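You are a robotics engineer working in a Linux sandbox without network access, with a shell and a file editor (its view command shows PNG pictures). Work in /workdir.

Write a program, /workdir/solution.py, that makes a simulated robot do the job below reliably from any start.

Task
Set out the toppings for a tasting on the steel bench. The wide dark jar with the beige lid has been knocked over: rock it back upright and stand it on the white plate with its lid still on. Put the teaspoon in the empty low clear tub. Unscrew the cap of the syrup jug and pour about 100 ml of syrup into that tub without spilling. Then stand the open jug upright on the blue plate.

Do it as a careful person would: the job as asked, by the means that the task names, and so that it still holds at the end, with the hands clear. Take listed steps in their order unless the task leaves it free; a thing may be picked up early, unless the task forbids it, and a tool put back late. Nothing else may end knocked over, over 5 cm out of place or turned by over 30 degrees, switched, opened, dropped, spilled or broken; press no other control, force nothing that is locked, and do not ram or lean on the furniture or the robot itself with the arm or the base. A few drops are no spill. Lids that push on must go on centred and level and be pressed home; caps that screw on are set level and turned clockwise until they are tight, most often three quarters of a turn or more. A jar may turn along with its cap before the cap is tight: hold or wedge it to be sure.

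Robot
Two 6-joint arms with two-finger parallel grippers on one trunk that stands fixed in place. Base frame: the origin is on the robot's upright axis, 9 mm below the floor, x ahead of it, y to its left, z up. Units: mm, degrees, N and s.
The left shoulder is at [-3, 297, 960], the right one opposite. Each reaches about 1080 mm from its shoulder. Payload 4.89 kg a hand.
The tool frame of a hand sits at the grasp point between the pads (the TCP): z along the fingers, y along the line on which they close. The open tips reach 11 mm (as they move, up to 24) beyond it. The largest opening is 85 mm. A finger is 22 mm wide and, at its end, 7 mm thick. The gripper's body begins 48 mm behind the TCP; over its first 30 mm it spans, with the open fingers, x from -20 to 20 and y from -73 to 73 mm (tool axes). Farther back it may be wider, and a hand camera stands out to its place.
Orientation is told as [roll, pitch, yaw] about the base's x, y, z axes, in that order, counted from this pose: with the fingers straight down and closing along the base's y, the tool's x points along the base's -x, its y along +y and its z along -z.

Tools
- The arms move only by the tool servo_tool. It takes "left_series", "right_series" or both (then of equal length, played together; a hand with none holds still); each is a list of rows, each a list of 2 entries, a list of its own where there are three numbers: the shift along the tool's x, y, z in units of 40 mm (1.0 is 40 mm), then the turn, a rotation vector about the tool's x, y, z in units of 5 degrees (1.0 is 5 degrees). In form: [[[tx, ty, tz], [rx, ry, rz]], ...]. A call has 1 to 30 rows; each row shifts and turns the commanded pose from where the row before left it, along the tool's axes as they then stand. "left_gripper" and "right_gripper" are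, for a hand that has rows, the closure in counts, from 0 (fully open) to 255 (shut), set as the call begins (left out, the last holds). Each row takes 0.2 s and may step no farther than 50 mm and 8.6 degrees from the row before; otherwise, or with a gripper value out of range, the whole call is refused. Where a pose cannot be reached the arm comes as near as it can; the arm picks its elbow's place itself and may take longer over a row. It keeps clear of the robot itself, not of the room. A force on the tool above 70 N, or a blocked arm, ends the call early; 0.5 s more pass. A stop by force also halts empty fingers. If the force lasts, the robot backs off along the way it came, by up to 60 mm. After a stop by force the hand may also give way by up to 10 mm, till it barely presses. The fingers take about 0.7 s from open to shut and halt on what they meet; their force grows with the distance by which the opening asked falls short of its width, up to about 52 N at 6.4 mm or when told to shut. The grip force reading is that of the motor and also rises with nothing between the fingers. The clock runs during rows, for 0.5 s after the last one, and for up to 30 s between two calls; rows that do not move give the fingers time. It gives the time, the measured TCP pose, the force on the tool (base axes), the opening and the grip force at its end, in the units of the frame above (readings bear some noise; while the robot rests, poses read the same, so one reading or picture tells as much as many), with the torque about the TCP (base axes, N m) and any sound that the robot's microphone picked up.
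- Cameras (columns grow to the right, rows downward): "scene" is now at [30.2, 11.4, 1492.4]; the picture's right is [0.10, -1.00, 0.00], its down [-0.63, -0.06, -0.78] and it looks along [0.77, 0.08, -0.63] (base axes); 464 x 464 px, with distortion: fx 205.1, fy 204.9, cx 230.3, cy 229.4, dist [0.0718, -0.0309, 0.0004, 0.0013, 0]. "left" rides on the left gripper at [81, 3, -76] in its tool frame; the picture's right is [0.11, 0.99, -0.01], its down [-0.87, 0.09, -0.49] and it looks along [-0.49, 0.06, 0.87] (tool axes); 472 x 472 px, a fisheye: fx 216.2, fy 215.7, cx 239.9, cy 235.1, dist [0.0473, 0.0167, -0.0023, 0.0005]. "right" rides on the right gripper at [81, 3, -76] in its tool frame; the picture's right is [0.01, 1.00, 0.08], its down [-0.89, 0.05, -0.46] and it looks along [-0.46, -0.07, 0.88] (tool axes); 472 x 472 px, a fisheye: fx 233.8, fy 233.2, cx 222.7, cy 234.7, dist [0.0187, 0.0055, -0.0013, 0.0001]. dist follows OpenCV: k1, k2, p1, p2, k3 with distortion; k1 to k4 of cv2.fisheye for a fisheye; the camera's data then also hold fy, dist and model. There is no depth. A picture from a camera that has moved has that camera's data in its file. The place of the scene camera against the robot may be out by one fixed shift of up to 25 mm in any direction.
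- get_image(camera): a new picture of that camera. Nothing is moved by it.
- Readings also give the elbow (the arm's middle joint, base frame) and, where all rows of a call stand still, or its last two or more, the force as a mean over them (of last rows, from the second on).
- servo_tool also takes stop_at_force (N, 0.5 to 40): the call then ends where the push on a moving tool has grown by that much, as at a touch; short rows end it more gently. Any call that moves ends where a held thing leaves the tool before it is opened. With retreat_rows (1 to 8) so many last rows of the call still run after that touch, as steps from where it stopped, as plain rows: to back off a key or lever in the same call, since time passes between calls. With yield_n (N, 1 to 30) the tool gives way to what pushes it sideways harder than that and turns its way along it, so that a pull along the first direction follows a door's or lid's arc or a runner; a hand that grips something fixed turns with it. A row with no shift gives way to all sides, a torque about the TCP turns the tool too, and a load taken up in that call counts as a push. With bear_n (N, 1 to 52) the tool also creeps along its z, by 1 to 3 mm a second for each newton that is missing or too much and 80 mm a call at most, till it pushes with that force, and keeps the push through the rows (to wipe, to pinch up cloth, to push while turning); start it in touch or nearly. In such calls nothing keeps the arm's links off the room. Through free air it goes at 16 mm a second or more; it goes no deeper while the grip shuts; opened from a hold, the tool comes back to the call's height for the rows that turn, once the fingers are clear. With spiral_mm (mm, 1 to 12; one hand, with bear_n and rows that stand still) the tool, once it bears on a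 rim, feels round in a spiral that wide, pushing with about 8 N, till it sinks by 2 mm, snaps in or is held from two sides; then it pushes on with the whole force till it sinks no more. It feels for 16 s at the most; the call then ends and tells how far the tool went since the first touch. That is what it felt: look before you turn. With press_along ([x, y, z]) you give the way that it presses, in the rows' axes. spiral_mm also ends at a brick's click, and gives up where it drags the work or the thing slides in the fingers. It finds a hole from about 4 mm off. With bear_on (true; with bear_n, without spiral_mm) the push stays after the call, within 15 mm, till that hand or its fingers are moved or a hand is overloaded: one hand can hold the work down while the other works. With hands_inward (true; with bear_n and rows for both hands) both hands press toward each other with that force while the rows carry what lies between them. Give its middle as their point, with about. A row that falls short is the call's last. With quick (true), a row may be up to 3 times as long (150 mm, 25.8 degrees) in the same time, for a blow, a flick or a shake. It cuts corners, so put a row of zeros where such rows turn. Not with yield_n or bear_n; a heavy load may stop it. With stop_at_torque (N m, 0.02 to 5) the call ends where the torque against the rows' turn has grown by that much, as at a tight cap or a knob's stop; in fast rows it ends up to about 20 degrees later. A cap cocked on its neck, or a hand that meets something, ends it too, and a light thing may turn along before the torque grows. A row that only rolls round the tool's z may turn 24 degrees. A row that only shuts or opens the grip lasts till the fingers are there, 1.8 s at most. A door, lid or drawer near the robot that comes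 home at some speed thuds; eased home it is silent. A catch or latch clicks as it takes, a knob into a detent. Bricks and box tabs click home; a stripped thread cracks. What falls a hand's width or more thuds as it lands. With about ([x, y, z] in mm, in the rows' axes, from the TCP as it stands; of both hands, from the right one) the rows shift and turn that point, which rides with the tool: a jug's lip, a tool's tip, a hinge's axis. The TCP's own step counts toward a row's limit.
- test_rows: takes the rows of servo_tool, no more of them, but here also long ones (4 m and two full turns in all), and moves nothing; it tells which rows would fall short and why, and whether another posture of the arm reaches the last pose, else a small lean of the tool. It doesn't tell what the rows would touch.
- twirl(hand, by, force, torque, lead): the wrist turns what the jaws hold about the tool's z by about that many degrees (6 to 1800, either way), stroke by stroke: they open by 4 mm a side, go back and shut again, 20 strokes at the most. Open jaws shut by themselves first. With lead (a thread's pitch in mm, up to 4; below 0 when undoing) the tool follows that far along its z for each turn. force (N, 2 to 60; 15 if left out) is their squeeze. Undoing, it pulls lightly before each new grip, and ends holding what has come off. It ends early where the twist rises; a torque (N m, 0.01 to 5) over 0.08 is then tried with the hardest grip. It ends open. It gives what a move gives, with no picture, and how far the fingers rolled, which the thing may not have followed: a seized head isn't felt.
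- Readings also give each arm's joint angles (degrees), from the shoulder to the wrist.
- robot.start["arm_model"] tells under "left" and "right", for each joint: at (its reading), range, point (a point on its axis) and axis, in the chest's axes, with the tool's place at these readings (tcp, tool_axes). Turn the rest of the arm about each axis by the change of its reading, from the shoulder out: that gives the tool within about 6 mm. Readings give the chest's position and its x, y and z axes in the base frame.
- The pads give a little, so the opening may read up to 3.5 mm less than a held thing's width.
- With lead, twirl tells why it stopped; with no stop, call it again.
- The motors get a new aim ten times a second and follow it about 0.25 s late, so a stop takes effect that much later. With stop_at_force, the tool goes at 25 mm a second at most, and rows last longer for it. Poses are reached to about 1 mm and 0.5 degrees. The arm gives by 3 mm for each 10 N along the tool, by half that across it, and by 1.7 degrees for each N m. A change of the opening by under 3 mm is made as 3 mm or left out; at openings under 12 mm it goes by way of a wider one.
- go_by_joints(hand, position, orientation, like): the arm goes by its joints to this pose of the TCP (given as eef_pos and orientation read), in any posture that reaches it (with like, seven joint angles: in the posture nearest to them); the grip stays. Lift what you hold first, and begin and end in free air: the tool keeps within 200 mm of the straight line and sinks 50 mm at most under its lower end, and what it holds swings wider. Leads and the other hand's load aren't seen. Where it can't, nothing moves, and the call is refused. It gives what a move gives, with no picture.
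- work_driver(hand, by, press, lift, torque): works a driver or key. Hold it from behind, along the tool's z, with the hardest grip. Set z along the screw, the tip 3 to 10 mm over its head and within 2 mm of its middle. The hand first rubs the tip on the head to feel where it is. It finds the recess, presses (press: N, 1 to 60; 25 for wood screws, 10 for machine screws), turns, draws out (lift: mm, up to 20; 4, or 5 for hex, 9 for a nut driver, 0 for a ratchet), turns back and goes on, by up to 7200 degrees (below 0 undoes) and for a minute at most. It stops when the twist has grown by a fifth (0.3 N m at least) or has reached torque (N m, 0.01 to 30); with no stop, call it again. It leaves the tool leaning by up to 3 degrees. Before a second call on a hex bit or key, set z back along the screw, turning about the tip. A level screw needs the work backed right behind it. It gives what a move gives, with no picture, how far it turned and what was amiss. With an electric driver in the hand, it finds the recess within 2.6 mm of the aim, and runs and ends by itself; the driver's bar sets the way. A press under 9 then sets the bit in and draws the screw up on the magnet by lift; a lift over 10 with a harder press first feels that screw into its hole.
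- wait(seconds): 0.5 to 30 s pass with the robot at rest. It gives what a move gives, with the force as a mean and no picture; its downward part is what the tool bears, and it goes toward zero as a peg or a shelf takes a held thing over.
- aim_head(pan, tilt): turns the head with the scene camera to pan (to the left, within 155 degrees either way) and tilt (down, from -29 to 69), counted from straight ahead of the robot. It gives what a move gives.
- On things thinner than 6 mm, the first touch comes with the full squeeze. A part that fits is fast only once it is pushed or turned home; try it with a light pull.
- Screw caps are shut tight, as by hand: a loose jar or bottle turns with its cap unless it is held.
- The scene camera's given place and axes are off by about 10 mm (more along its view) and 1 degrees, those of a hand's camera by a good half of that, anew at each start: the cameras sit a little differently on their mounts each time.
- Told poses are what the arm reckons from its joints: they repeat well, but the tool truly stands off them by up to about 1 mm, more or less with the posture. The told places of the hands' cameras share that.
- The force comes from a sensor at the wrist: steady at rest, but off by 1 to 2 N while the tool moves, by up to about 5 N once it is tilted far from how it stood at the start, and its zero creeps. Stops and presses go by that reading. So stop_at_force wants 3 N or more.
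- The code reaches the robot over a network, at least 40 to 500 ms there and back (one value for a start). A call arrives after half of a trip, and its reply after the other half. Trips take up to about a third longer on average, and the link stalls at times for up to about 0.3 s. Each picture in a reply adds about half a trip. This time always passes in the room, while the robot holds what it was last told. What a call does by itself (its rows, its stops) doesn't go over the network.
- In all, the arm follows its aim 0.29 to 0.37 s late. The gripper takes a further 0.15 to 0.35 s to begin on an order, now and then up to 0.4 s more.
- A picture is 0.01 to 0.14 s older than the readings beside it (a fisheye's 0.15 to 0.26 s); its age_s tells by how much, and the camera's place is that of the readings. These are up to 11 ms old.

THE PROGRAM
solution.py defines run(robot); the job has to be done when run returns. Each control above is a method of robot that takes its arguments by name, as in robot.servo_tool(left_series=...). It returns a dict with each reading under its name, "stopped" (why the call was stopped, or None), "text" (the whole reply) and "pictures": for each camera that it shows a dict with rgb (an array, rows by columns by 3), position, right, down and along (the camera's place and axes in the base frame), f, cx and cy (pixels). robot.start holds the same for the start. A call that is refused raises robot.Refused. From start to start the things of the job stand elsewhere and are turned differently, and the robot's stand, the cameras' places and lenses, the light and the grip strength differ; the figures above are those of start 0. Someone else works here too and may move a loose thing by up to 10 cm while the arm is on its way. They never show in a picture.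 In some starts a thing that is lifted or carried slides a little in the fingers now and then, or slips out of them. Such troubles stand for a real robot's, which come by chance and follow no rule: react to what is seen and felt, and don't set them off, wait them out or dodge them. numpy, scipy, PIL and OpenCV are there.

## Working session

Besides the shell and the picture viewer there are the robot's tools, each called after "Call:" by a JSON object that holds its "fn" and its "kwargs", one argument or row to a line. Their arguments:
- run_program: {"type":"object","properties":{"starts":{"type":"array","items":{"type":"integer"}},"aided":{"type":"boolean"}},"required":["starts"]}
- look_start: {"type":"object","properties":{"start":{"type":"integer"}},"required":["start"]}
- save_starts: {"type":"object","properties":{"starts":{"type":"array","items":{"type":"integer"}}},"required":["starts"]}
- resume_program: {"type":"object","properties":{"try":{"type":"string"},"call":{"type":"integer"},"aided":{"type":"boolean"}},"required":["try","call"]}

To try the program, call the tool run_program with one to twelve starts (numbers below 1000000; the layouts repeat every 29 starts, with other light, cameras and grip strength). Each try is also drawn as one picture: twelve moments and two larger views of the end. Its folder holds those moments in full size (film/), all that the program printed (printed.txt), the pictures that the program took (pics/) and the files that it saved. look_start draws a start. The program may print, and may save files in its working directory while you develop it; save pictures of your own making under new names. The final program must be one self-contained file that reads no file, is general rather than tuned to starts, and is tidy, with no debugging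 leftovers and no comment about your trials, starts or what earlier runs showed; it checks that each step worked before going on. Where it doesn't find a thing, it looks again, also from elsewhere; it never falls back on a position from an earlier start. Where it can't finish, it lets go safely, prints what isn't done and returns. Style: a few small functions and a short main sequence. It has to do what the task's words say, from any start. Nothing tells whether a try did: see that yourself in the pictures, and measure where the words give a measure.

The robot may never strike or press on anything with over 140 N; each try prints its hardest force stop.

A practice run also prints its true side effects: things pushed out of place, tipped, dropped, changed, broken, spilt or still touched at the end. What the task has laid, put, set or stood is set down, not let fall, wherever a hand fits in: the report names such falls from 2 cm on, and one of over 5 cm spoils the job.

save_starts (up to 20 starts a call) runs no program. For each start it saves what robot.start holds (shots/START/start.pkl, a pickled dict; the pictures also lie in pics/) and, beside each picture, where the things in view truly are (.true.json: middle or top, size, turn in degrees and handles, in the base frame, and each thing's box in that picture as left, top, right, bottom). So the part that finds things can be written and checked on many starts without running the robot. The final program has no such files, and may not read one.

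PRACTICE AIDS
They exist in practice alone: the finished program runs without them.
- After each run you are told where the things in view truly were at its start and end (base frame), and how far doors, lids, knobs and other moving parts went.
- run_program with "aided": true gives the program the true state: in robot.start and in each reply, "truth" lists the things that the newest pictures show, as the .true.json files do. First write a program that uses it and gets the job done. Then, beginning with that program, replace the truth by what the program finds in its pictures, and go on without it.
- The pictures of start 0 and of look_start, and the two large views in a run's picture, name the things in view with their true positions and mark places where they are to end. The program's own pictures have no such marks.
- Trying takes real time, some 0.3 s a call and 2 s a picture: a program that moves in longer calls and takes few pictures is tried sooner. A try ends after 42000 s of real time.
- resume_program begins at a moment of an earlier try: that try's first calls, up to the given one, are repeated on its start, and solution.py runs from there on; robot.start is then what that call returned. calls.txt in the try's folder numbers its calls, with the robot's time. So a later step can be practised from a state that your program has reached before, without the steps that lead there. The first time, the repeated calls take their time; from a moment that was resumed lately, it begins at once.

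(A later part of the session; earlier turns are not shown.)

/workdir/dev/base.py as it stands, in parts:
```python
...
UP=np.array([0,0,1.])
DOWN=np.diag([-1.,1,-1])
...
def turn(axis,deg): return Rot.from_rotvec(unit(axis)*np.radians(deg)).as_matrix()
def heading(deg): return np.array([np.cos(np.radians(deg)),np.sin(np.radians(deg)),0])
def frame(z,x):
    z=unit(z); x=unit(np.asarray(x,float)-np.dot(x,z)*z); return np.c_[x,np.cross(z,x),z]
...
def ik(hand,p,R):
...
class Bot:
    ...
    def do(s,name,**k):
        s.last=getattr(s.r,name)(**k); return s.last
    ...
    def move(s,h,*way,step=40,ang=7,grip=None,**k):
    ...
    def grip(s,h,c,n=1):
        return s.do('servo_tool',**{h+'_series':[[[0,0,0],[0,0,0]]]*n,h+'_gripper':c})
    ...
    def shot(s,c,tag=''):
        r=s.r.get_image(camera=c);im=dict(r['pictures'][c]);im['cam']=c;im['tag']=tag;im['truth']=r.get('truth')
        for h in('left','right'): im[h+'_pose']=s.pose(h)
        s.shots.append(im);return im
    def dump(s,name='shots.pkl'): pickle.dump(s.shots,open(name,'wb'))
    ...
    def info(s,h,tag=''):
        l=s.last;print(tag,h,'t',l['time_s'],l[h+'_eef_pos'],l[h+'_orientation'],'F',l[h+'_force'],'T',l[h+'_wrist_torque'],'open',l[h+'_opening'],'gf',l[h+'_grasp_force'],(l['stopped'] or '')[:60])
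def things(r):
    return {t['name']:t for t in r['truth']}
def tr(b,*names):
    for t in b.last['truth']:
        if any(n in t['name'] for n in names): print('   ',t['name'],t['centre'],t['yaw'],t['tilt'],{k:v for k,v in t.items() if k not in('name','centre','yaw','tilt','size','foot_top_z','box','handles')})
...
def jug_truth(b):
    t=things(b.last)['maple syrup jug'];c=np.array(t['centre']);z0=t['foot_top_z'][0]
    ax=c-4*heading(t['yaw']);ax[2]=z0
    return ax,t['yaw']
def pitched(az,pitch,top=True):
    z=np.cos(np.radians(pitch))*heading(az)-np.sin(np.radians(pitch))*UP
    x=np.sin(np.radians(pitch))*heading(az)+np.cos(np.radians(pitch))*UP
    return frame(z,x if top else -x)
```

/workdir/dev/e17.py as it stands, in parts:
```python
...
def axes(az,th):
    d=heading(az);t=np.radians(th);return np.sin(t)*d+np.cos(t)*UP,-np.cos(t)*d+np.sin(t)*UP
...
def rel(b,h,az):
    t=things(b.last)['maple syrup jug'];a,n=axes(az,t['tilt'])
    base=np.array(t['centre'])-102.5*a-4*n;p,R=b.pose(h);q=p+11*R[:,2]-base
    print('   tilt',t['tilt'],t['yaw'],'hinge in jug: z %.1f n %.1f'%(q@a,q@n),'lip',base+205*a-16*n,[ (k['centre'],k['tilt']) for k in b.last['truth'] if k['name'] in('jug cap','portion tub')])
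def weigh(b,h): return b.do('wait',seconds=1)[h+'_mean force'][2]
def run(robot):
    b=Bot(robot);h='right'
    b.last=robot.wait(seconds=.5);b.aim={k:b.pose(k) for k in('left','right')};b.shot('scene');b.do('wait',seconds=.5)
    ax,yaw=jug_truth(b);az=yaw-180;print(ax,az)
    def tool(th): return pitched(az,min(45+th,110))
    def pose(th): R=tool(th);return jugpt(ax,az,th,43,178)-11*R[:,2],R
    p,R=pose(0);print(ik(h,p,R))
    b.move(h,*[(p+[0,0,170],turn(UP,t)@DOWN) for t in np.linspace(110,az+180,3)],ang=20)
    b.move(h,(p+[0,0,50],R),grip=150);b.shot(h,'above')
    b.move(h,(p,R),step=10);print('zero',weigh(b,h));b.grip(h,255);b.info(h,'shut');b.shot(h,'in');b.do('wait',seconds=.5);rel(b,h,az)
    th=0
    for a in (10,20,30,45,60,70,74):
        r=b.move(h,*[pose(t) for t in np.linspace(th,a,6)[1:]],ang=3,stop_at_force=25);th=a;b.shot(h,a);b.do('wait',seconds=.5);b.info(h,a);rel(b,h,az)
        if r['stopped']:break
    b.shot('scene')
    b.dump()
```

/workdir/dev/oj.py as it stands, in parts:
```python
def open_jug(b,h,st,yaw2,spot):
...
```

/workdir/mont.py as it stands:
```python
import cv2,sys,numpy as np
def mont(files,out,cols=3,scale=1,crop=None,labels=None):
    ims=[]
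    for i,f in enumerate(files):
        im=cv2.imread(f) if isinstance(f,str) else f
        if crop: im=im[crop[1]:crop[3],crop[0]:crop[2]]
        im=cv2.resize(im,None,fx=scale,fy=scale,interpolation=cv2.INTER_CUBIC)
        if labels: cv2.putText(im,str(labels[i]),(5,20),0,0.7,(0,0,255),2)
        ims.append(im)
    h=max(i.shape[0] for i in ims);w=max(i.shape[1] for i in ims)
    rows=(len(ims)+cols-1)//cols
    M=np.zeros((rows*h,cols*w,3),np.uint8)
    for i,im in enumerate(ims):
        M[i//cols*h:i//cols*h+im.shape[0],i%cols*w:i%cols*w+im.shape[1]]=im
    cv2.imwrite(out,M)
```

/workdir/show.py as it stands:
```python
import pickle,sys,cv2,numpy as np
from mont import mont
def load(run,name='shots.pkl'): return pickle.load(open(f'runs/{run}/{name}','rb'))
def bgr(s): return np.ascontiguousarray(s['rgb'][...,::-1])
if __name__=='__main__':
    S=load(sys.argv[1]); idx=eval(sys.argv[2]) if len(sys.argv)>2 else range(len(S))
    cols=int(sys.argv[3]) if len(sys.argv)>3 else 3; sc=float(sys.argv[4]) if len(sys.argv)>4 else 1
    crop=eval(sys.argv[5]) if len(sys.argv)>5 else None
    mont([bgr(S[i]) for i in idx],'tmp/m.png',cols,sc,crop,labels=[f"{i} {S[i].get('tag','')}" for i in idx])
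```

Call:
{"fn": "resume_program", "kwargs": {
  "try": "024_start21",
  "call": 53,
  "aided": true
}}

```text
start 21: the program ran to its end; ended at 206 s after 41 calls; force stops 0; side effects: maple tipped; maple is still touched; picture: runs/025_start21/film.png
truly, at the start (base frame, mm): hazelnut spread jar middle [758.0, 125.0, 890.0], turned -80.0 degrees; side plate middle [791.0, 351.0, 854.0], turned -163.0 degrees; maple syrup jug middle [715.0, -246.0, 947.0], turned -148.0 degrees; portion tub middle [777.0, -395.0, 874.0], turned -111.0 degrees; side plate middle [848.0, 1.0, 854.0], turned -80.0 degrees; teaspoon middle [1061.0, -160.0, 851.0], turned 169.0 degrees; jug cap middle [718.0, -244.0, 1042.0], turned -148.0 degrees
truly, at the end (base frame, mm): hazelnut spread jar middle [758.0, 125.0, 890.0], turned -80.0 degrees; side plate middle [791.0, 351.0, 854.0], turned -163.0 degrees; maple syrup jug middle [746.0, -271.0, 924.0], turned 96.0 degrees; portion tub middle [777.0, -395.0, 874.0], turned -111.0 degrees; side plate middle [848.0, 1.0, 854.0], turned -80.0 degrees; teaspoon middle [1061.0, -160.0, 851.0], turned 169.0 degrees; jug cap middle [752.0, -260.0, 854.0], turned -165.0 degrees; sponge middle [968.0, -542.0, 860.0]; sealer time dial middle [1135.0, -303.0, 874.0], turned to 0.0 degrees (shut 0.0, open 180.0); bag sealer middle [1135.0, -404.0, 896.0], turned -83.0 degrees; sealer arm middle [1202.0, -425.0, 994.0], turned to -0.0 degrees (shut 0.0, open 20.0)
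truly, parts that move: sample drawer slides from 0 (shut) to 360 (open) mm: 0 at the start, 0 to 0 on the way, 0 at the end; sealer time dial turns from 0 (shut) to 180 (open) degrees: 0 at the start, 0 to 0 on the way, 0 at the end; sealer arm turns from 0 (shut) to 20 (open) degrees: -0 at the start, -0 to -0 on the way, -0 at the end
75 right t 114.5 [760.2, -329.8, 996.6] [0.0, -10.0, 101.0] F [-0.6, 1.9, -2.9] T [0.28, 0.15, 0.07] open 10.3 gf 20.2 
   tilt 73 101.0 hinge in jug: z 176.6 n 40.7 lip [ 767.82 -370.96  939.84] [([777.0, -395.0, 874.0], 0), ([752.0, -260.0, 854.0], 0)]
77 right t 124.1 [759.7, -331.3, 993.6] [0.0, -8.2, 101.0] F [-1.1, 2.0, -2.1] T [0.23, 0.1, 0.05] open 10.3 gf 19.3 
   tilt 74 101.0 hinge in jug: z 177.0 n 39.6 lip [ 767.85 -371.13  937.03] [([777.0, -395.0, 874.0], 0), ([752.0, -260.0, 854.0], 0)]
78 right t 133.7 [760.0, -331.9, 991.5] [0.2, -8.1, 101.1] F [-0.5, 1.9, -2.2] T [0.27, 0.19, 0.02] open 10.3 gf 19.8 
   tilt 75 100.0 hinge in jug: z 176.9 n 39.6 lip [ 766.88 -371.27  934.21] [([777.0, -395.0, 874.0], 0), ([752.0, -260.0, 854.0], 0)]
79 right t 143.4 [760.8, -333.1, 989.9] [0.2, -8.1, 101.1] F [-1.1, 1.8, -1.3] T [0.24, 0.11, 0.05] open 10.3 gf 20.4 
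   tilt 76 99.0 hinge in jug: z 176.0 n 39.3 lip [ 767.9  -372.38  932.39] [([777.0, -395.0, 874.0], 0), ([752.0, -260.0, 854.0], 0)]
80 right t 153.0 [760.3, -334.2, 988.1] [0.2, -8.1, 101.1] F [-0.6, 1.7, -1.9] T [0.26, 0.16, 0.05] open 10.3 gf 19.5 
   tilt 77 99.0 hinge in jug: z 175.4 n 39.7 lip [ 766.92 -373.45  929.57] [([777.0, -395.0, 874.0], 0), ([752.0, -260.0, 854.0], 0)]
81 right t 162.8 [760.6, -335.4, 986.4] [0.3, -8.0, 101.1] F [-0.6, 1.6, -1.8] T [0.19, 0.26, 0.12] open 10.3 gf 19.7 
   tilt 78 98.0 hinge in jug: z 175.9 n 40.0 lip [ 766.92 -373.5   926.75] [([777.0, -395.0, 874.0], 0), ([752.0, -260.0, 854.0], 0)]
82 right t 172.5 [760.8, -336.3, 984.3] [0.3, -8.1, 101.1] F [-1.3, 1.0, -0.6] T [0.26, 0.16, 0.12] open 10.3 gf 19.6 
   tilt 79 97.0 hinge in jug: z 176.1 n 40.0 lip [ 765.93 -373.51  923.93] [([777.0, -395.0, 874.0], 0), ([752.0, -260.0, 854.0], 0)]
```

```bash
cd /workdir && python3 show.py 025_start21 "[1,5,7,8,9,10,11,12,13,14,15]" 4 1.2 "(80,0,380,330)"
```

```text
(no output)
```

View /workdir/tmp/m.png

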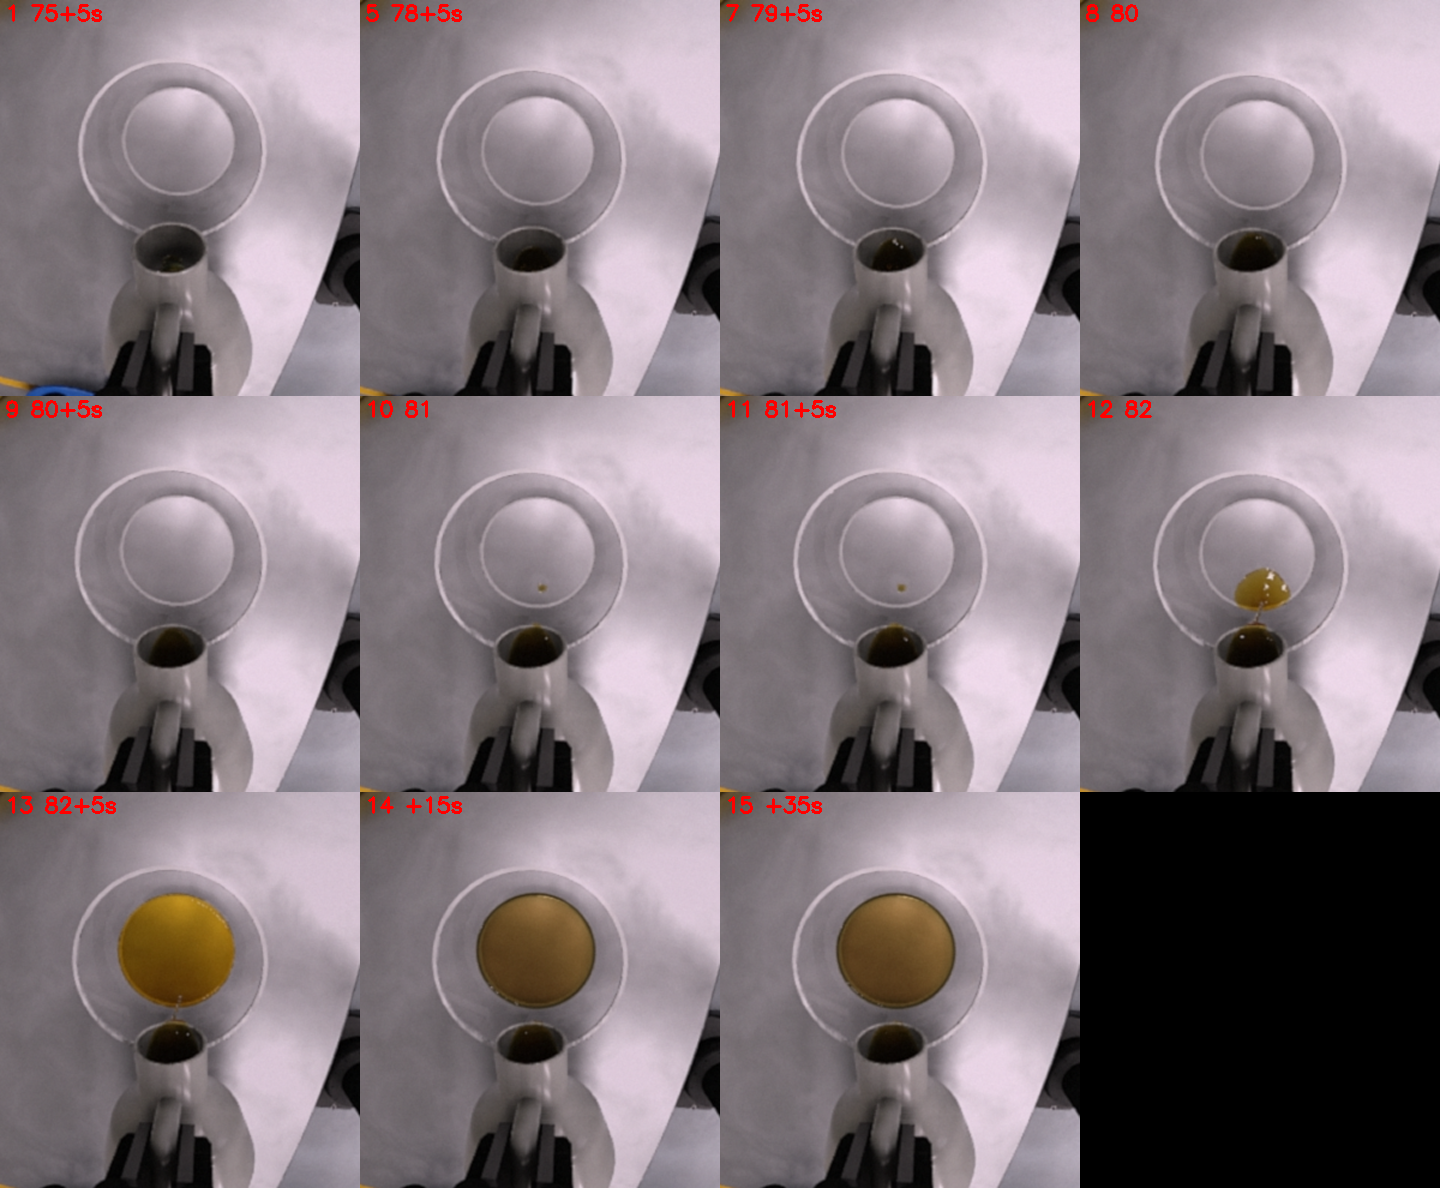

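```bash
cd /workdir && python3 - <<'E'
s=open('dev/e17.py').read()
i=s.index('def run(')
s=s[:i]+'''def run(robot):
    b=Bot(robot);h='right';az=-70
    tub=np.array([777,-395,844.]);d=heading(az);cap=tub-205*d
    open_jug(b,h,[720,-110],az+180,cap[:2])
    ax,yaw=jug_truth(b);az0=yaw-180
    def pt(F,az,th,r,z): a,n=axes(az,th);return F+(45+r)*n+(z-4)*a
    def pose(F,az,th):
        R=pitched(az,min(45+th,100));return pt(F,az,th,43,178)-11*R[:,2],R
    F0=ax+45*heading(az0)+4*UP
    p,R=pose(F0,az0,0);print(ik(h,p,R))
    b.move(h,*[(p+[0,0,170],turn(UP,t)@DOWN) for t in np.linspace(110,az+180,3)],ang=20)
    b.move(h,(p+[0,0,50],R),grip=150)
    b.move(h,(p,R),step=10);print('zero',weigh(b,h));b.grip(h,255)
    b.move(h,*[pose(F0,az0,t) for t in(7,14,22)],pose(F0+30*UP,az0,22),step=10,ang=3);print('W',weigh(b,h));b.shot(h);b.do('wait',seconds=.5);rel(b,h,az)
    F=cap-5*d+24*UP
    b.move(h,pose(F+10*UP,az,22),step=10);print('W',weigh(b,h));rel(b,h,az)
    for z in(3,1,-1,-3,-5): b.move(h,pose(F+z*UP,az,22),step=3);print(z,weigh(b,h))
    def pp(th):
        sh=min(0,(tub-26*d-pt(F,az,th,-16,205))@d)
        return pose(F+sh*d-4*UP*np.clip((60-th)/20,0,1),az,th)
    for last in (80,82,83):
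        th=22
        for a in (30,40,55,70,76,last):
            r=b.move(h,*[pp(t) for t in np.linspace(th,a,6)[1:]],step=10,ang=3);th=a
            if last==80 or a==last:b.shot(h,a);b.do('wait',seconds=.5);b.info(h,a);rel(b,h,az)
        b.do('wait',seconds=20);b.shot(h,f'{a} end')
        b.move(h,*[pp(t) for t in np.linspace(th,70,6)],step=5,ang=3);b.shot(h,'back')
        b.move(h,*[pp(t) for t in np.linspace(70,22,12)],pose(F+10*UP,az,22),step=10,ang=3);print('W',weigh(b,h),weigh(b,h));rel(b,h,az)
        if last!=83:b.move(h,pp(22),step=3)
    b.move(h,pose(F0+30*UP,az0,22),*[pose(F0,az0,t) for t in(22,14,7,0)],step=10,ang=3);b.info(h,'down');b.grip(h,150);print('zero',weigh(b,h));rel(b,h,az)
    b.move(h,(p+[0,0,100],R))
    b.shot('scene')
    b.dump()
'''
open('dev/e19.py','w').write(s)
E
cat dev/base.py dev/oj.py dev/e19.py > solution.py
```

```text
(no output)
```

Call:
{"fn": "run_program", "kwargs": {
  "starts": [21],
  "aided": true
}}

```text
start 21: the program ran to its end; ended at 264 s after 104 calls; force stops 0; side effects: none; picture: runs/026_start21/film.png
truly, at the start (base frame, mm): hazelnut spread jar middle [758.0, 125.0, 890.0], turned -80.0 degrees; side plate middle [791.0, 351.0, 854.0], turned -163.0 degrees; maple syrup jug middle [715.0, -246.0, 947.0], turned -148.0 degrees; portion tub middle [777.0, -395.0, 874.0], turned -111.0 degrees; side plate middle [848.0, 1.0, 854.0], turned -80.0 degrees; teaspoon middle [1061.0, -160.0, 851.0], turned 169.0 degrees; jug cap middle [718.0, -244.0, 1042.0], turned -148.0 degrees
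truly, at the end (base frame, mm): hazelnut spread jar middle [758.0, 125.0, 890.0], turned -80.0 degrees; side plate middle [791.0, 351.0, 854.0], turned -163.0 degrees; maple syrup jug middle [720.0, -99.0, 947.0], turned 113.0 degrees; portion tub middle [777.0, -395.0, 874.0], turned -111.0 degrees; side plate middle [848.0, 1.0, 854.0], turned -80.0 degrees; teaspoon middle [1061.0, -160.0, 851.0], turned 169.0 degrees; jar lid middle [689.0, 113.0, 890.0], turned -80.0 degrees; jug cap middle [712.0, -211.0, 854.0], turned -166.0 degrees; sample drawer middle [756.0, 100.0, 720.0], slid to 0.0 (shut 0.0, open 360.0)
truly, parts that move: sample drawer slides from 0 (shut) to 360 (open) mm: 0 at the start, 0 to 0 on the way, 0 at the end; sealer time dial turns from 0 (shut) to 180 (open) degrees: 0 at the start, 0 to 0 on the way, 0 at the end
54.0], 0)]
40 right t 98.1 [719.4, -236.7, 1069.1] [0.0, 4.9, 110.1] F [-0.3, 0.0, 3.1] T [0.19, 0.05, 0.0] open 9.9 gf 20.1 
   tilt 38 110.0 hinge in jug: z 177.7 n 44.5 lip [ 741.97 -298.11 1042.46] [([777.0, -395.0, 874.0], 0), ([711.0, -206.0, 854.0], 0)]
55 right t 102.9 [736.7, -285.2, 1051.8] [0.0, -9.9, 109.7] F [0.8, -1.8, 2.7] T [0.22, 0.05, 0.0] open 9.9 gf 19.9 
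   tilt 53 110.0 hinge in jug: z 177.9 n 43.5 lip [ 756.11 -337.23 1009.71] [([777.0, -395.0, 874.0], 0), ([711.0, -206.0, 854.0], 0)]
70 right t 107.4 [751.5, -323.9, 1022.3] [0.1, -9.8, 109.7] F [0.0, -2.6, 0.1] T [0.17, -0.02, 0.02] open 9.9 gf 19.5 
   tilt 69 109.0 hinge in jug: z 176.1 n 43.7 lip [ 767.18 -367.66  966.06] [([777.0, -395.0, 874.0], 0), ([711.0, -206.0, 854.0], 0)]
76 right t 111.2 [754.1, -333.5, 1007.0] [0.1, -9.8, 109.7] F [0.5, -2.5, -1.3] T [0.17, 0.01, -0.01] open 9.9 gf 19.4 
   tilt 75 109.0 hinge in jug: z 176.2 n 42.4 lip [ 768.63 -371.9   947.21] [([777.0, -395.0, 874.0], 0), ([710.0, -203.0, 854.0], 0)]
80 right t 115.2 [755.8, -337.1, 996.3] [0.1, -9.8, 109.8] F [0.4, -2.6, -1.9] T [0.15, 0.03, 0.05] open 9.9 gf 19.8 
   tilt 79 109.0 hinge in jug: z 175.4 n 42.2 lip [ 768.72 -373.13  933.93] [([777.0, -395.0, 874.0], 0), ([708.0, -200.0, 854.0], 0)]
W -11.15 -11.15
   tilt 22 110.0 hinge in jug: z 177.3 n 44.3 lip [ 722.47 -243.51 1073.54] [([777.0, -395.0, 874.0], 0), ([712.0, -209.0, 854.0], 0)]
82 right t 167.1 [756.5, -338.8, 989.9] [0.2, -9.8, 110.2] F [0.7, -2.7, -2.3] T [0.14, 0.0, 0.02] open 9.9 gf 19.7 
   tilt 82 111.0 hinge in jug: z 174.3 n 42.4 lip [ 769.67 -373.    925.46] [([777.0, -395.0, 874.0], 0), ([708.0, -199.0, 854.0], 0)]
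W -10.55 -10.58
   tilt 22 110.0 hinge in jug: z 177.3 n 43.9 lip [ 722.47 -243.51 1073.54] [([777.0, -395.0, 874.0], 0), ([712.0, -210.0, 854.0], 0)]
83 right t 219.1 [756.2, -339.6, 987.2] [0.0, -9.9, 110.2] F [0.1, -2.7, -2.0] T [0.22, -0.06, 0.0] open 9.9 gf 19.4 
   tilt 83 111.0 hinge in jug: z 175.5 n 42.8 lip [ 768.63 -371.89  921.64] [([777.0, -395.0, 874.0], 0), ([707.0, -200.0, 854.0], 0)]
W -10.37 -10.41
   tilt 22 110.0 hinge in jug: z 177.6 n 44.3 lip [ 722.47 -243.51 1072.54] [([777.0, -395.0, 874.0], 0), ([712.0, -211.0, 854.0], 0)]
down right t 258.6 [701.0, -56.3, 1030.2] [0.0, 45.0, 112.9] F [0.1, 0.0, -2.8] T [-0.26, -0.12, -0.03] open 9.9 gf 19.4 
zero -0.34
   tilt 0 113.0 hinge in jug: z 177.0 n 41.8 lip [ 726.84 -117.79 1049.5 ] [([777.0, -395.0, 874.0], 0), ([712.0, -211.0, 854.0], 0)]
```

```bash
cd /workdir && grep -E "^(W|zero|-?[0-9] )" runs/026_start21/printed.txt; python3 -c "
from show import *
print([(i,s['tag']) for i,s in enumerate(load('026_start21'))])"; python3 show.py 026_start21 "[5,8,11,14]" 4 1.2 "(80,0,380,330)"
```

```text
zero -0.27
W -11.77
W -11.62
3 -10.79
1 -11.51
-1 -10.29
-3 -4.51
-5 1.95
W -11.15 -11.15
W -10.55 -10.58
W -10.37 -10.41
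zero -0.34
[(0, ''), (1, ''), (2, 30), (3, 40), (4, 55), (5, 70), (6, 76), (7, 80), (8, '80 end'), (9, 'back'), (10, 82), (11, '82 end'), (12, 'back'), (13, 83), (14, '83 end'), (15, 'back'), (16, '')]
```

View /workdir/tmp/m.png

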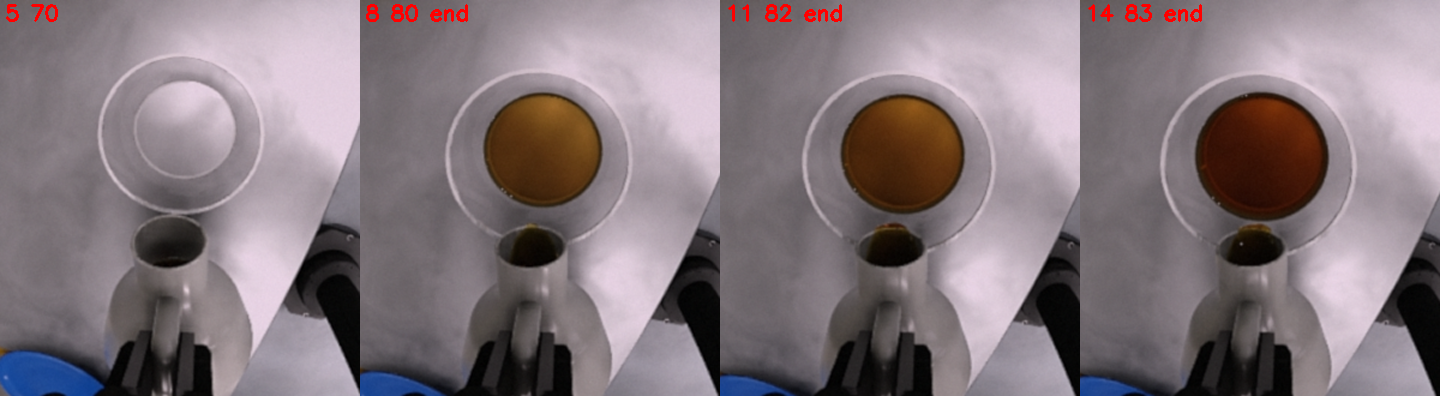

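```bash
cd /workdir && cat > dev/e20.py <<'E'
import warnings;warnings.simplefilter('ignore')
def weigh(b,h): return b.do('wait',seconds=1)[h+'_mean force'][2]
def run(robot):
    b=Bot(robot);h='left'
    b.move('right',(np.array([450,-450,1250.]),DOWN));b.move('left',(np.array([450,450,1250.]),DOWN));b.shot('scene');b.do('wait',seconds=.5)
    T=things(b.last);plate=max((t for t in b.last['truth'] if 'plate' in t['name']),key=lambda t:t['centre'][1])
    c=np.array(T['hazelnut spread jar']['centre']);lid=np.array(T['jar lid']['centre']);z0=c[2]-46
    az=np.degrees(np.arctan2(*(c-lid)[1::-1]));d=heading(az);print(az,T['teaspoon'])
    R=pitched(az,65,False);p=lid-3*d
    b.move(h,(p+[0,0,150],R));b.shot(h,'high');b.move(h,(p+[0,0,60],R));b.shot(h,'above')
    b.move(h,(p,R),step=8);b.info(h,'down');tr(b,'jar');b.grip(h,255);b.info(h,'shut');b.shot(h,'shut')
    F=c+77*d-46*UP
    def way(e):
        t=np.radians(e);q=-150*np.cos(t)*d+150*np.sin(t)*UP+46*np.sin(t)*d+46*np.cos(t)*UP
        sl=min(92,q@d+150);return F-sl*d+q-3*UP*min(1,e/30),R
    e=0
    for a in (20,40,55,65,75,82,90):
        b.move(h,*[way(t) for t in np.linspace(e,a,4)[1:]],step=10);e=a;b.shot(h,a);b.do('wait',seconds=.5);b.info(h,a);tr(b,'jar')
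    p=way(90)[0];q=np.array(plate['centre']);q[2]=p[2]
    b.move(h,(p+40*UP,R),(q+40*UP,R),step=15);print('W',weigh(b,h));b.shot(h,'plate')
    b.move(h,(q+15*UP,R),step=8);b.move(h,(q-5*UP,R),step=2,stop_at_force=5);b.info(h,'set');b.grip(h,0);b.move(h,(q+100*UP,R),step=15);b.shot(h,'done');b.do('wait',seconds=.5);tr(b,'jar','plate')
    b.move(h,(np.array([450,450,1250.]),DOWN))
    h='right';s=T['teaspoon'];u=heading(s['yaw']);g=np.array(s['centre'])-15*u;g[2]=z0
    sg=1 if u[0]<0 else -1
    R=frame(-UP,u*sg);print(ik(h,g+24*UP,R))
    b.move(h,(np.r_[g[:2]*.85,z0+150],R),grip=160);b.shot(h,'spoon');b.move(h,(g+45*UP,R));b.shot(h,'spoon');b.move(h,(g+15*UP,R),step=2,stop_at_force=5);b.info(h,'touch')
    p=b.pose(h)[0]+3*UP;b.move(h,(p,R));b.grip(h,255);b.info(h,'shut');b.shot(h,'shut');tip=p-g
    b.move(h,(p+30*UP,R),(np.r_[g[:2]*.85,z0+150],R),step=20);b.shot(h,'lifted');b.do('wait',seconds=.5);tr(b,'spoon')
    tub=np.array(T['portion tub']['centre']);tub[2]=z0
    Q=turn(np.cross(UP,u),42);g2=tub-30*u+59*UP
    b.move(h,(g2+Q@tip+90*UP,Q@R));b.shot(h,'over');b.move(h,(g2+Q@tip+5*UP,Q@R),step=10);b.shot(h,'in');b.do('wait',seconds=.5);b.info(h);tr(b,'spoon','tub')
    b.grip(h,190);b.move(h,(g2+Q@tip+100*UP,Q@R),step=15);b.shot(h,'left');b.do('wait',seconds=.5);tr(b,'spoon','tub')
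    b.dump()
E
cat dev/base.py dev/e20.py > solution.py
```

```text
(no output)
```

Call:
{"fn": "run_program", "kwargs": {
  "starts": [9],
  "aided": true
}}

```text
start 9: the program crashed; ended at 5 s after 4 calls; force stops 0; side effects: none; picture: runs/027_start9/film.png
truly, at the start (base frame, mm): hazelnut spread jar middle [796.0, 101.0, 887.0], turned 82.0 degrees; side plate middle [796.0, 406.0, 851.0], turned -158.0 degrees; maple syrup jug middle [663.0, -80.0, 944.0], turned -59.0 degrees; portion tub middle [655.0, -258.0, 871.0], turned 39.0 degrees; side plate middle [965.0, -184.0, 851.0], turned -120.0 degrees; teaspoon middle [752.0, -466.0, 848.0], turned 164.0 degrees; jug cap middle [661.0, -77.0, 1040.0], turned 26.0 degrees
truly, at the end (base frame, mm): hazelnut spread jar middle [796.0, 101.0, 887.0], turned 82.0 degrees; side plate middle [796.0, 406.0, 851.0], turned -158.0 degrees; maple syrup jug middle [663.0, -80.0, 944.0], turned -59.0 degrees; portion tub middle [655.0, -258.0, 871.0], turned 39.0 degrees; side plate middle [965.0, -184.0, 851.0], turned -120.0 degrees; teaspoon middle [752.0, -466.0, 848.0], turned 164.0 degrees
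Traceback (most recent call last):
  File "solution.py", line 106, in run
    c=np.array(T['hazelnut spread jar']['centre']);lid=np.array(T['jar lid']['centre']);z0=c[2]-46
                                                                ~^^^^^^^^^^^
KeyError: 'jar lid'
```

```bash
cd /workdir && python3 - <<'E'
s=open('dev/e20.py').read()
s=s.replace("lid=np.array(T['jar lid']['centre'])","lid=c-70*heading(T['hazelnut spread jar']['yaw']%180-90)")
open('dev/e20.py','w').write(s)
E
cat dev/base.py dev/e20.py > solution.py
```

```text
(no output)
```

Call:
{"fn": "run_program", "kwargs": {
  "starts": [9],
  "aided": true
}}

```text
start 9: the program ran to its end; ended at 78 s after 62 calls; force stops 0; side effects: plate was pushed out of place; hazelnut was dropped, not set down; hazelnut spread jar was let fall 8 cm into its place; picture: runs/028_start9/film.png
truly, at the start (base frame, mm): hazelnut spread jar middle [796.0, 101.0, 887.0], turned 82.0 degrees; side plate middle [796.0, 406.0, 851.0], turned -158.0 degrees; maple syrup jug middle [663.0, -80.0, 944.0], turned -59.0 degrees; portion tub middle [655.0, -258.0, 871.0], turned 39.0 degrees; side plate middle [965.0, -184.0, 851.0], turned -120.0 degrees; teaspoon middle [752.0, -466.0, 848.0], turned 164.0 degrees; jug cap middle [661.0, -77.0, 1040.0], turned 26.0 degrees
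truly, at the end (base frame, mm): hazelnut spread jar middle [831.0, 408.0, 892.0], turned 60.0 degrees; side plate middle [702.0, 420.0, 863.0], turned -161.0 degrees; maple syrup jug middle [663.0, -80.0, 944.0], turned -59.0 degrees; portion tub middle [656.0, -258.0, 871.0], turned 39.0 degrees; side plate middle [965.0, -184.0, 851.0], turned -120.0 degrees; teaspoon middle [676.0, -263.0, 887.0], turned 164.0 degrees; jug cap middle [661.0, -77.0, 1040.0], turned 26.0 degrees; sample drawer middle [782.0, -23.0, 717.0], slid to 0.0 (shut 0.0, open 360.0)
truly, parts that move: sample drawer slides from 0 (shut) to 360 (open) mm: 0 at the start, 0 to 0 on the way, 0 at the end; shop scale tare button slides from 0 (shut) to 2 (open) mm: -0 at the start, -0 to -0 on the way, -0 at the end; ticket drawer slides from 0 (shut) to 360 (open) mm: 0 at the start, 0 to 0 on the way, 0 at the end; print key slides from 0 (shut) to 2 (open) mm: -0 at the start, -0 to -0 on the way, -0 at the end; sealer time dial turns from 0 (shut) to 180 (open) degrees: 0 at the start, 0 to 0 on the way, 0 at the end; sealer arm turns from 0 (shut) to 20 (open) degrees: -0 at the start, -0 to -0 on the way, -0 at the end
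{}
    jar lid [727.0, 111.0, 932.0] 81.0 90 {}
40 left t 20.9 [723.0, 111.2, 969.0] [0.2, -24.8, -8.3] F [0.4, -0.8, -9.2] T [0.18, 0.66, 0.04] open 80.8 gf 71.6 
    hazelnut spread jar [796.0, 101.0, 968.0] 80.0 90 {}
    jar lid [727.0, 111.0, 969.0] 81.0 90 {}
55 left t 23.6 [732.6, 110.0, 986.4] [-0.1, -25.1, -8.1] F [0.5, -0.3, -8.9] T [0.09, 0.68, 0.03] open 80.8 gf 71.4 
    hazelnut spread jar [806.0, 100.0, 986.0] 82.0 90 {}
    jar lid [736.0, 109.0, 986.0] 83.0 90 {}
65 left t 26.0 [758.2, 106.5, 993.0] [-0.1, -25.1, -8.1] F [0.8, -0.7, -8.2] T [0.18, 0.78, 0.05] open 80.8 gf 72.4 
    hazelnut spread jar [831.0, 97.0, 992.0] 82.0 90 {}
    jar lid [762.0, 106.0, 993.0] 82.0 90 {}
75 left t 28.6 [785.7, 102.2, 994.0] [-0.1, -25.1, -8.1] F [0.4, -0.7, -8.5] T [0.15, 0.7, 0.06] open 80.8 gf 71.9 
    hazelnut spread jar [859.0, 93.0, 993.0] 81.0 90 {}
    jar lid [789.0, 102.0, 994.0] 82.0 90 {}
82 left t 31.2 [804.5, 99.5, 992.2] [-0.1, -25.1, -8.1] F [0.6, -0.7, -8.3] T [0.17, 0.73, 0.06] open 80.8 gf 71.9 
    hazelnut spread jar [878.0, 90.0, 991.0] 80.0 90 {}
    jar lid [808.0, 99.0, 992.0] 81.0 90 {}
90 left t 34.5 [826.4, 96.7, 988.1] [-0.1, -25.1, -8.1] F [1.1, -0.6, -8.3] T [0.13, 0.81, 0.04] open 80.8 gf 71.8 
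    hazelnut spread jar [900.0, 88.0, 987.0] 79.0 89 {}
    jar lid [830.0, 96.0, 988.0] 80.0 90 {}
W -8.43
set left t 45.8 [796.1, 406.5, 983.7] [0.0, -24.9, -8.2] F [1.3, -0.5, -8.6] T [0.11, 0.81, 0.05] open 80.8 gf 72.7 
    hazelnut spread jar [831.0, 408.0, 892.0] 60.0 86 {}
    side plate [702.0, 420.0, 863.0] -161.0 14 {}
    side plate [965.0, -184.0, 851.0] -120.0 0 {}
    jar lid [762.0, 413.0, 897.0] 62.0 86 {}
[array([-14.97,  36.78,  82.79, 119.57,  90.  ,   1.03])]
STOPPED stopped in row 13 (right hand): the force on the tool changed by as much as was asked; the commanded
touch right t 61.8 [766.9, -470.4, 864.7] [-0.2, 0.0, -15.9] F [0.1, 0.2, 1.2] T [-0.05, 0.01, 0.01] open 32.0 gf 0.0 stopped in row 13 (right hand): the force on the tool change
shut right t 64.2 [766.6, -470.3, 867.6] [0.3, 0.1, -16.4] F [-0.3, -0.4, 0.0] T [0.04, -0.06, 0.0] open 7.6 gf 74.1 
    teaspoon [636.0, -396.0, 972.0] 164.0 0 {}
 right t 73.9 [667.2, -261.6, 926.0] [0.5, -42.0, -16.5] F [-0.6, 1.8, 2.9] T [-0.1, 0.25, -0.08] open 7.6 gf 73.4 
    portion tub [655.0, -257.0, 871.0] 39.0 0 {}
    teaspoon [669.0, -262.0, 901.0] 163.0 42 {}
    portion tub [656.0, -258.0, 871.0] 39.0 0 {}
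    teaspoon [676.0, -263.0, 887.0] 164.0 37 {}
```

```bash
cd /workdir && python3 - <<'E'
s=open('dev/e20.py').read()
s=s.replace("b.grip(h,255);b.info(h,'shut');b.shot(h,'shut')\n    F=","""
    for k in (13,15,17,20,24,30,17):
        b.grip(h,0);r=b.grip(h,k);print('RES',k,r[h+'_opening'],r[h+'_grasp_force'],end=' ')
    print()
    F=""")
s=s.replace("-3*UP*min(1,e/30),R","-3*UP*min(1,e/30),pitched(az,np.interp(e,[0,45,90],[65,35,80]),False)")
s=s.replace("p=way(90)[0];","p,R=way(90);").replace("b.shot(h,a);b.do('wait',seconds=.5);b.info(h,a);tr(b,'jar')","b.info(h,a);tr(b,'spread')")
s=s[:s.index("    h='right';s=T")]+"    b.dump()\n"
open('dev/e21.py','w').write(s)
E
cat dev/base.py dev/e21.py > solution.py
```

```text
(no output)
```

Call:
{"fn": "run_program", "kwargs": {
  "starts": [9,21],
  "aided": true
}}

```text
start 9: the program ran to its end; ended at 59 s after 40 calls; force stops 0; side effects: none; picture: runs/029_start9/film.png
truly, at the start (base frame, mm): hazelnut spread jar middle [796.0, 101.0, 887.0], turned 82.0 degrees; side plate middle [796.0, 406.0, 851.0], turned -158.0 degrees; maple syrup jug middle [663.0, -80.0, 944.0], turned -59.0 degrees; portion tub middle [655.0, -258.0, 871.0], turned 39.0 degrees; side plate middle [965.0, -184.0, 851.0], turned -120.0 degrees; teaspoon middle [752.0, -466.0, 848.0], turned 164.0 degrees; jug cap middle [661.0, -77.0, 1040.0], turned 26.0 degrees
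truly, at the end (base frame, mm): hazelnut spread jar middle [795.0, 406.0, 925.0], turned -5.0 degrees; side plate middle [796.0, 406.0, 851.0], turned -158.0 degrees; maple syrup jug middle [663.0, -80.0, 944.0], turned -59.0 degrees; portion tub middle [655.0, -258.0, 871.0], turned 39.0 degrees; side plate middle [965.0, -184.0, 851.0], turned -120.0 degrees; teaspoon middle [752.0, -466.0, 848.0], turned 164.0 degrees; jar lid middle [795.0, 406.0, 995.0], turned -5.0 degrees
truly, parts that move: sample drawer slides from 0 (shut) to 360 (open) mm: 0 at the start, 0 to 0 on the way, 0 at the end; shop scale tare button slides from 0 (shut) to 2 (open) mm: -0 at the start, -0 to -0 on the way, -0 at the end; ticket drawer slides from 0 (shut) to 360 (open) mm: 0 at the start, 0 to 0 on the way, 0 at the end
-7.999999999999998 {'name': 'teaspoon', 'centre': [752.0, -466.0, 848.0], 'size': [140.0, 29.0, 14.0], 'yaw': 164.0, 'tilt': 0, 'foot_top_z': [841.0, 855.0], 'handles': [[771.0, -472.0, 848.0]]}
down left t 12.2 [723.2, 110.6, 886.6] [0.2, -24.9, -8.3] F [0.8, -0.8, -0.2] T [0.08, 0.08, 0.08] open 85.2 gf 0.1 
    hazelnut spread jar [796.0, 101.0, 887.0] 82.0 90 {}
    jar lid [727.0, 111.0, 887.0] 82.0 90 {}
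RES 13 81.2 0.0 RES 15 80.8 1.6 RES 17 80.8 5.8 RES 20 80.8 18.2 RES 24 80.8 17.4 RES 30 80.8 30.3 RES 17 80.8 6.1 
20 left t 32.3 [723.3, 111.2, 932.2] [0.1, -38.3, -8.3] F [1.4, -0.8, -4.7] T [-0.03, 0.04, 0.03] open 80.4 gf 4.0 
    hazelnut spread jar [792.0, 103.0, 909.0] 4.0 69 {}
40 left t 34.3 [723.6, 111.6, 968.8] [0.3, -51.5, -8.5] F [2.3, -0.5, -4.5] T [0.0, -0.1, 0.08] open 80.4 gf 3.4 
    hazelnut spread jar [777.0, 104.0, 921.0] -4.0 49 {}
55 left t 35.8 [733.0, 109.3, 985.2] [0.2, -44.8, -8.4] F [1.9, 0.1, -5.4] T [-0.05, -0.05, 0.02] open 80.4 gf 3.3 
    hazelnut spread jar [774.0, 103.0, 926.0] -5.0 36 {}
65 left t 37.1 [758.8, 106.4, 992.9] [-0.2, -35.0, -8.0] F [0.8, 0.0, -1.3] T [-0.04, -0.02, 0.04] open 80.4 gf 4.2 
    hazelnut spread jar [788.0, 101.0, 928.0] -5.0 26 {}
75 left t 38.4 [786.3, 101.8, 995.4] [0.0, -24.9, -8.1] F [1.5, -1.3, 3.1] T [0.09, 0.12, 0.09] open 80.4 gf 4.4 
    hazelnut spread jar [804.0, 99.0, 926.0] -5.0 16 {}
82 left t 39.7 [804.8, 99.9, 994.1] [0.1, -18.1, -8.2] F [2.2, -0.1, 4.3] T [0.01, 0.08, 0.02] open 80.4 gf 4.8 
    hazelnut spread jar [814.0, 98.0, 923.0] -5.0 9 {}
90 left t 41.0 [826.2, 96.2, 989.6] [0.1, -10.0, -8.2] F [2.6, -2.8, 5.0] T [0.08, 0.13, 0.04] open 80.4 gf 4.7 
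    hazelnut spread jar [825.0, 96.0, 919.0] -5.0 0 {}
W -8.44
STOPPED stopped in row 8 (left hand): the force on the tool changed by as much as was asked; the commanded p
set left t 51.7 [797.5, 406.1, 995.3] [0.1, -10.1, -8.2] F [1.0, -0.6, -0.3] T [0.09, 0.12, 0.02] open 80.4 gf 4.1 stopped in row 8 (left hand): the force on the tool changed 
    hazelnut spread jar [795.0, 406.0, 925.0] -5.0 0 {}
    side plate [796.0, 406.0, 851.0] -158.0 0 {}
    side plate [965.0, -184.0, 851.0] -120.0 0 {}
    jar lid [795.0, 406.0, 995.0] -5.0 0 {}

start 21: the program ran to its end; ended at 74 s after 40 calls; force stops 0; side effects: none; picture: runs/029_start21/film.png
truly, at the start (base frame, mm): hazelnut spread jar middle [758.0, 125.0, 890.0], turned -80.0 degrees; side plate middle [791.0, 351.0, 854.0], turned -163.0 degrees; maple syrup jug middle [715.0, -246.0, 947.0], turned -148.0 degrees; portion tub middle [777.0, -395.0, 874.0], turned -111.0 degrees; side plate middle [848.0, 1.0, 854.0], turned -80.0 degrees; teaspoon middle [1061.0, -160.0, 851.0], turned 169.0 degrees; jug cap middle [718.0, -244.0, 1042.0], turned -148.0 degrees
truly, at the end (base frame, mm): hazelnut spread jar middle [723.0, 117.0, 890.0], turned -78.0 degrees; side plate middle [791.0, 351.0, 854.0], turned -163.0 degrees; maple syrup jug middle [715.0, -246.0, 947.0], turned -148.0 degrees; portion tub middle [777.0, -395.0, 874.0], turned -111.0 degrees; side plate middle [848.0, 1.0, 854.0], turned -80.0 degrees; teaspoon middle [1061.0, -160.0, 851.0], turned 169.0 degrees; jug cap middle [718.0, -244.0, 1042.0], turned -148.0 degrees
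truly, parts that move: sample drawer slides from 0 (shut) to 360 (open) mm: 0 at the start, 0 to 0 on the way, 0 at the end; shop scale tare button slides from 0 (shut) to 2 (open) mm: -0 at the start, -0 to -0 on the way, -0 at the end; ticket drawer slides from 0 (shut) to 360 (open) mm: 0 at the start, 0 to 0 on the way, 0 at the end
9.999999999999996 {'name': 'teaspoon', 'centre': [1061.0, -160.0, 851.0], 'size': [140.0, 29.0, 14.0], 'yaw': 169.0, 'tilt': 0, 'foot_top_z': [844.0, 858.0], 'handles': [[1080.0, -164.0, 851.0]]}
down left t 15.1 [686.1, 111.7, 890.2] [-0.1, -24.9, 10.1] F [-0.1, 0.7, 0.5] T [-0.08, 0.01, 0.01] open 85.1 gf 0.0 
    hazelnut spread jar [758.0, 125.0, 890.0] -80.0 90 {}
    jar lid [689.0, 113.0, 890.0] -80.0 90 {}
RES 13 81.2 0.4 RES 15 80.5 0.2 RES 17 79.6 0.4 RES 20 79.6 2.2 RES 24 79.6 5.0 RES 30 79.6 19.2 RES 17 79.6 0.8 
20 left t 43.3 [686.3, 111.7, 935.5] [0.0, -38.3, 10.1] F [0.4, 0.3, -3.4] T [-0.03, -0.06, 0.06] open 80.0 gf 1.5 
    hazelnut spread jar [759.0, 124.0, 905.0] -82.0 76 {}
40 left t 45.4 [686.2, 111.5, 971.5] [-0.5, -51.7, 10.3] F [0.5, 0.1, -2.7] T [0.0, 0.03, 0.05] open 80.0 gf 1.3 
    hazelnut spread jar [754.0, 124.0, 918.0] -84.0 61 {}
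55 left t 47.1 [695.8, 113.4, 989.0] [-0.2, -45.1, 10.2] F [1.0, 0.3, -3.2] T [0.03, -0.03, 0.09] open 80.0 gf 1.1 
    hazelnut spread jar [755.0, 124.0, 923.0] -85.0 51 {}
65 left t 48.7 [721.1, 118.3, 995.4] [0.2, -34.8, 10.0] F [-0.7, -0.9, 1.2] T [0.1, 0.14, 0.16] open 80.0 gf 1.0 
    hazelnut spread jar [764.0, 126.0, 926.0] -86.0 45 {}
75 left t 50.3 [749.2, 122.1, 996.9] [-0.1, -25.0, 9.9] F [0.5, -0.3, 1.2] T [0.03, 0.11, 0.07] open 79.1 gf 0.0 
    hazelnut spread jar [723.0, 117.0, 890.0] -78.0 90 {}
82 left t 51.8 [766.4, 125.7, 995.7] [0.2, -17.9, 9.8] F [-0.1, -0.5, 0.3] T [0.06, 0.02, 0.05] open 79.1 gf 0.0 
    hazelnut spread jar [723.0, 117.0, 890.0] -78.0 90 {}
90 left t 53.4 [788.3, 129.4, 990.6] [0.0, -9.9, 9.9] F [0.5, -0.6, 1.2] T [0.08, 0.1, 0.04] open 79.1 gf 0.2 
    hazelnut spread jar [723.0, 117.0, 890.0] -78.0 90 {}
W 0.65
set left t 65.0 [791.6, 351.0, 984.5] [0.0, -9.9, 9.9] F [0.6, 0.3, 1.2] T [-0.04, 0.11, 0.02] open 79.1 gf 0.0 
    hazelnut spread jar [723.0, 117.0, 890.0] -78.0 90 {}
    side plate [791.0, 351.0, 854.0] -163.0 0 {}
    side plate [848.0, 1.0, 854.0] -80.0 0 {}
    jar lid [655.0, 103.0, 890.0] -78.0 90 {}
```

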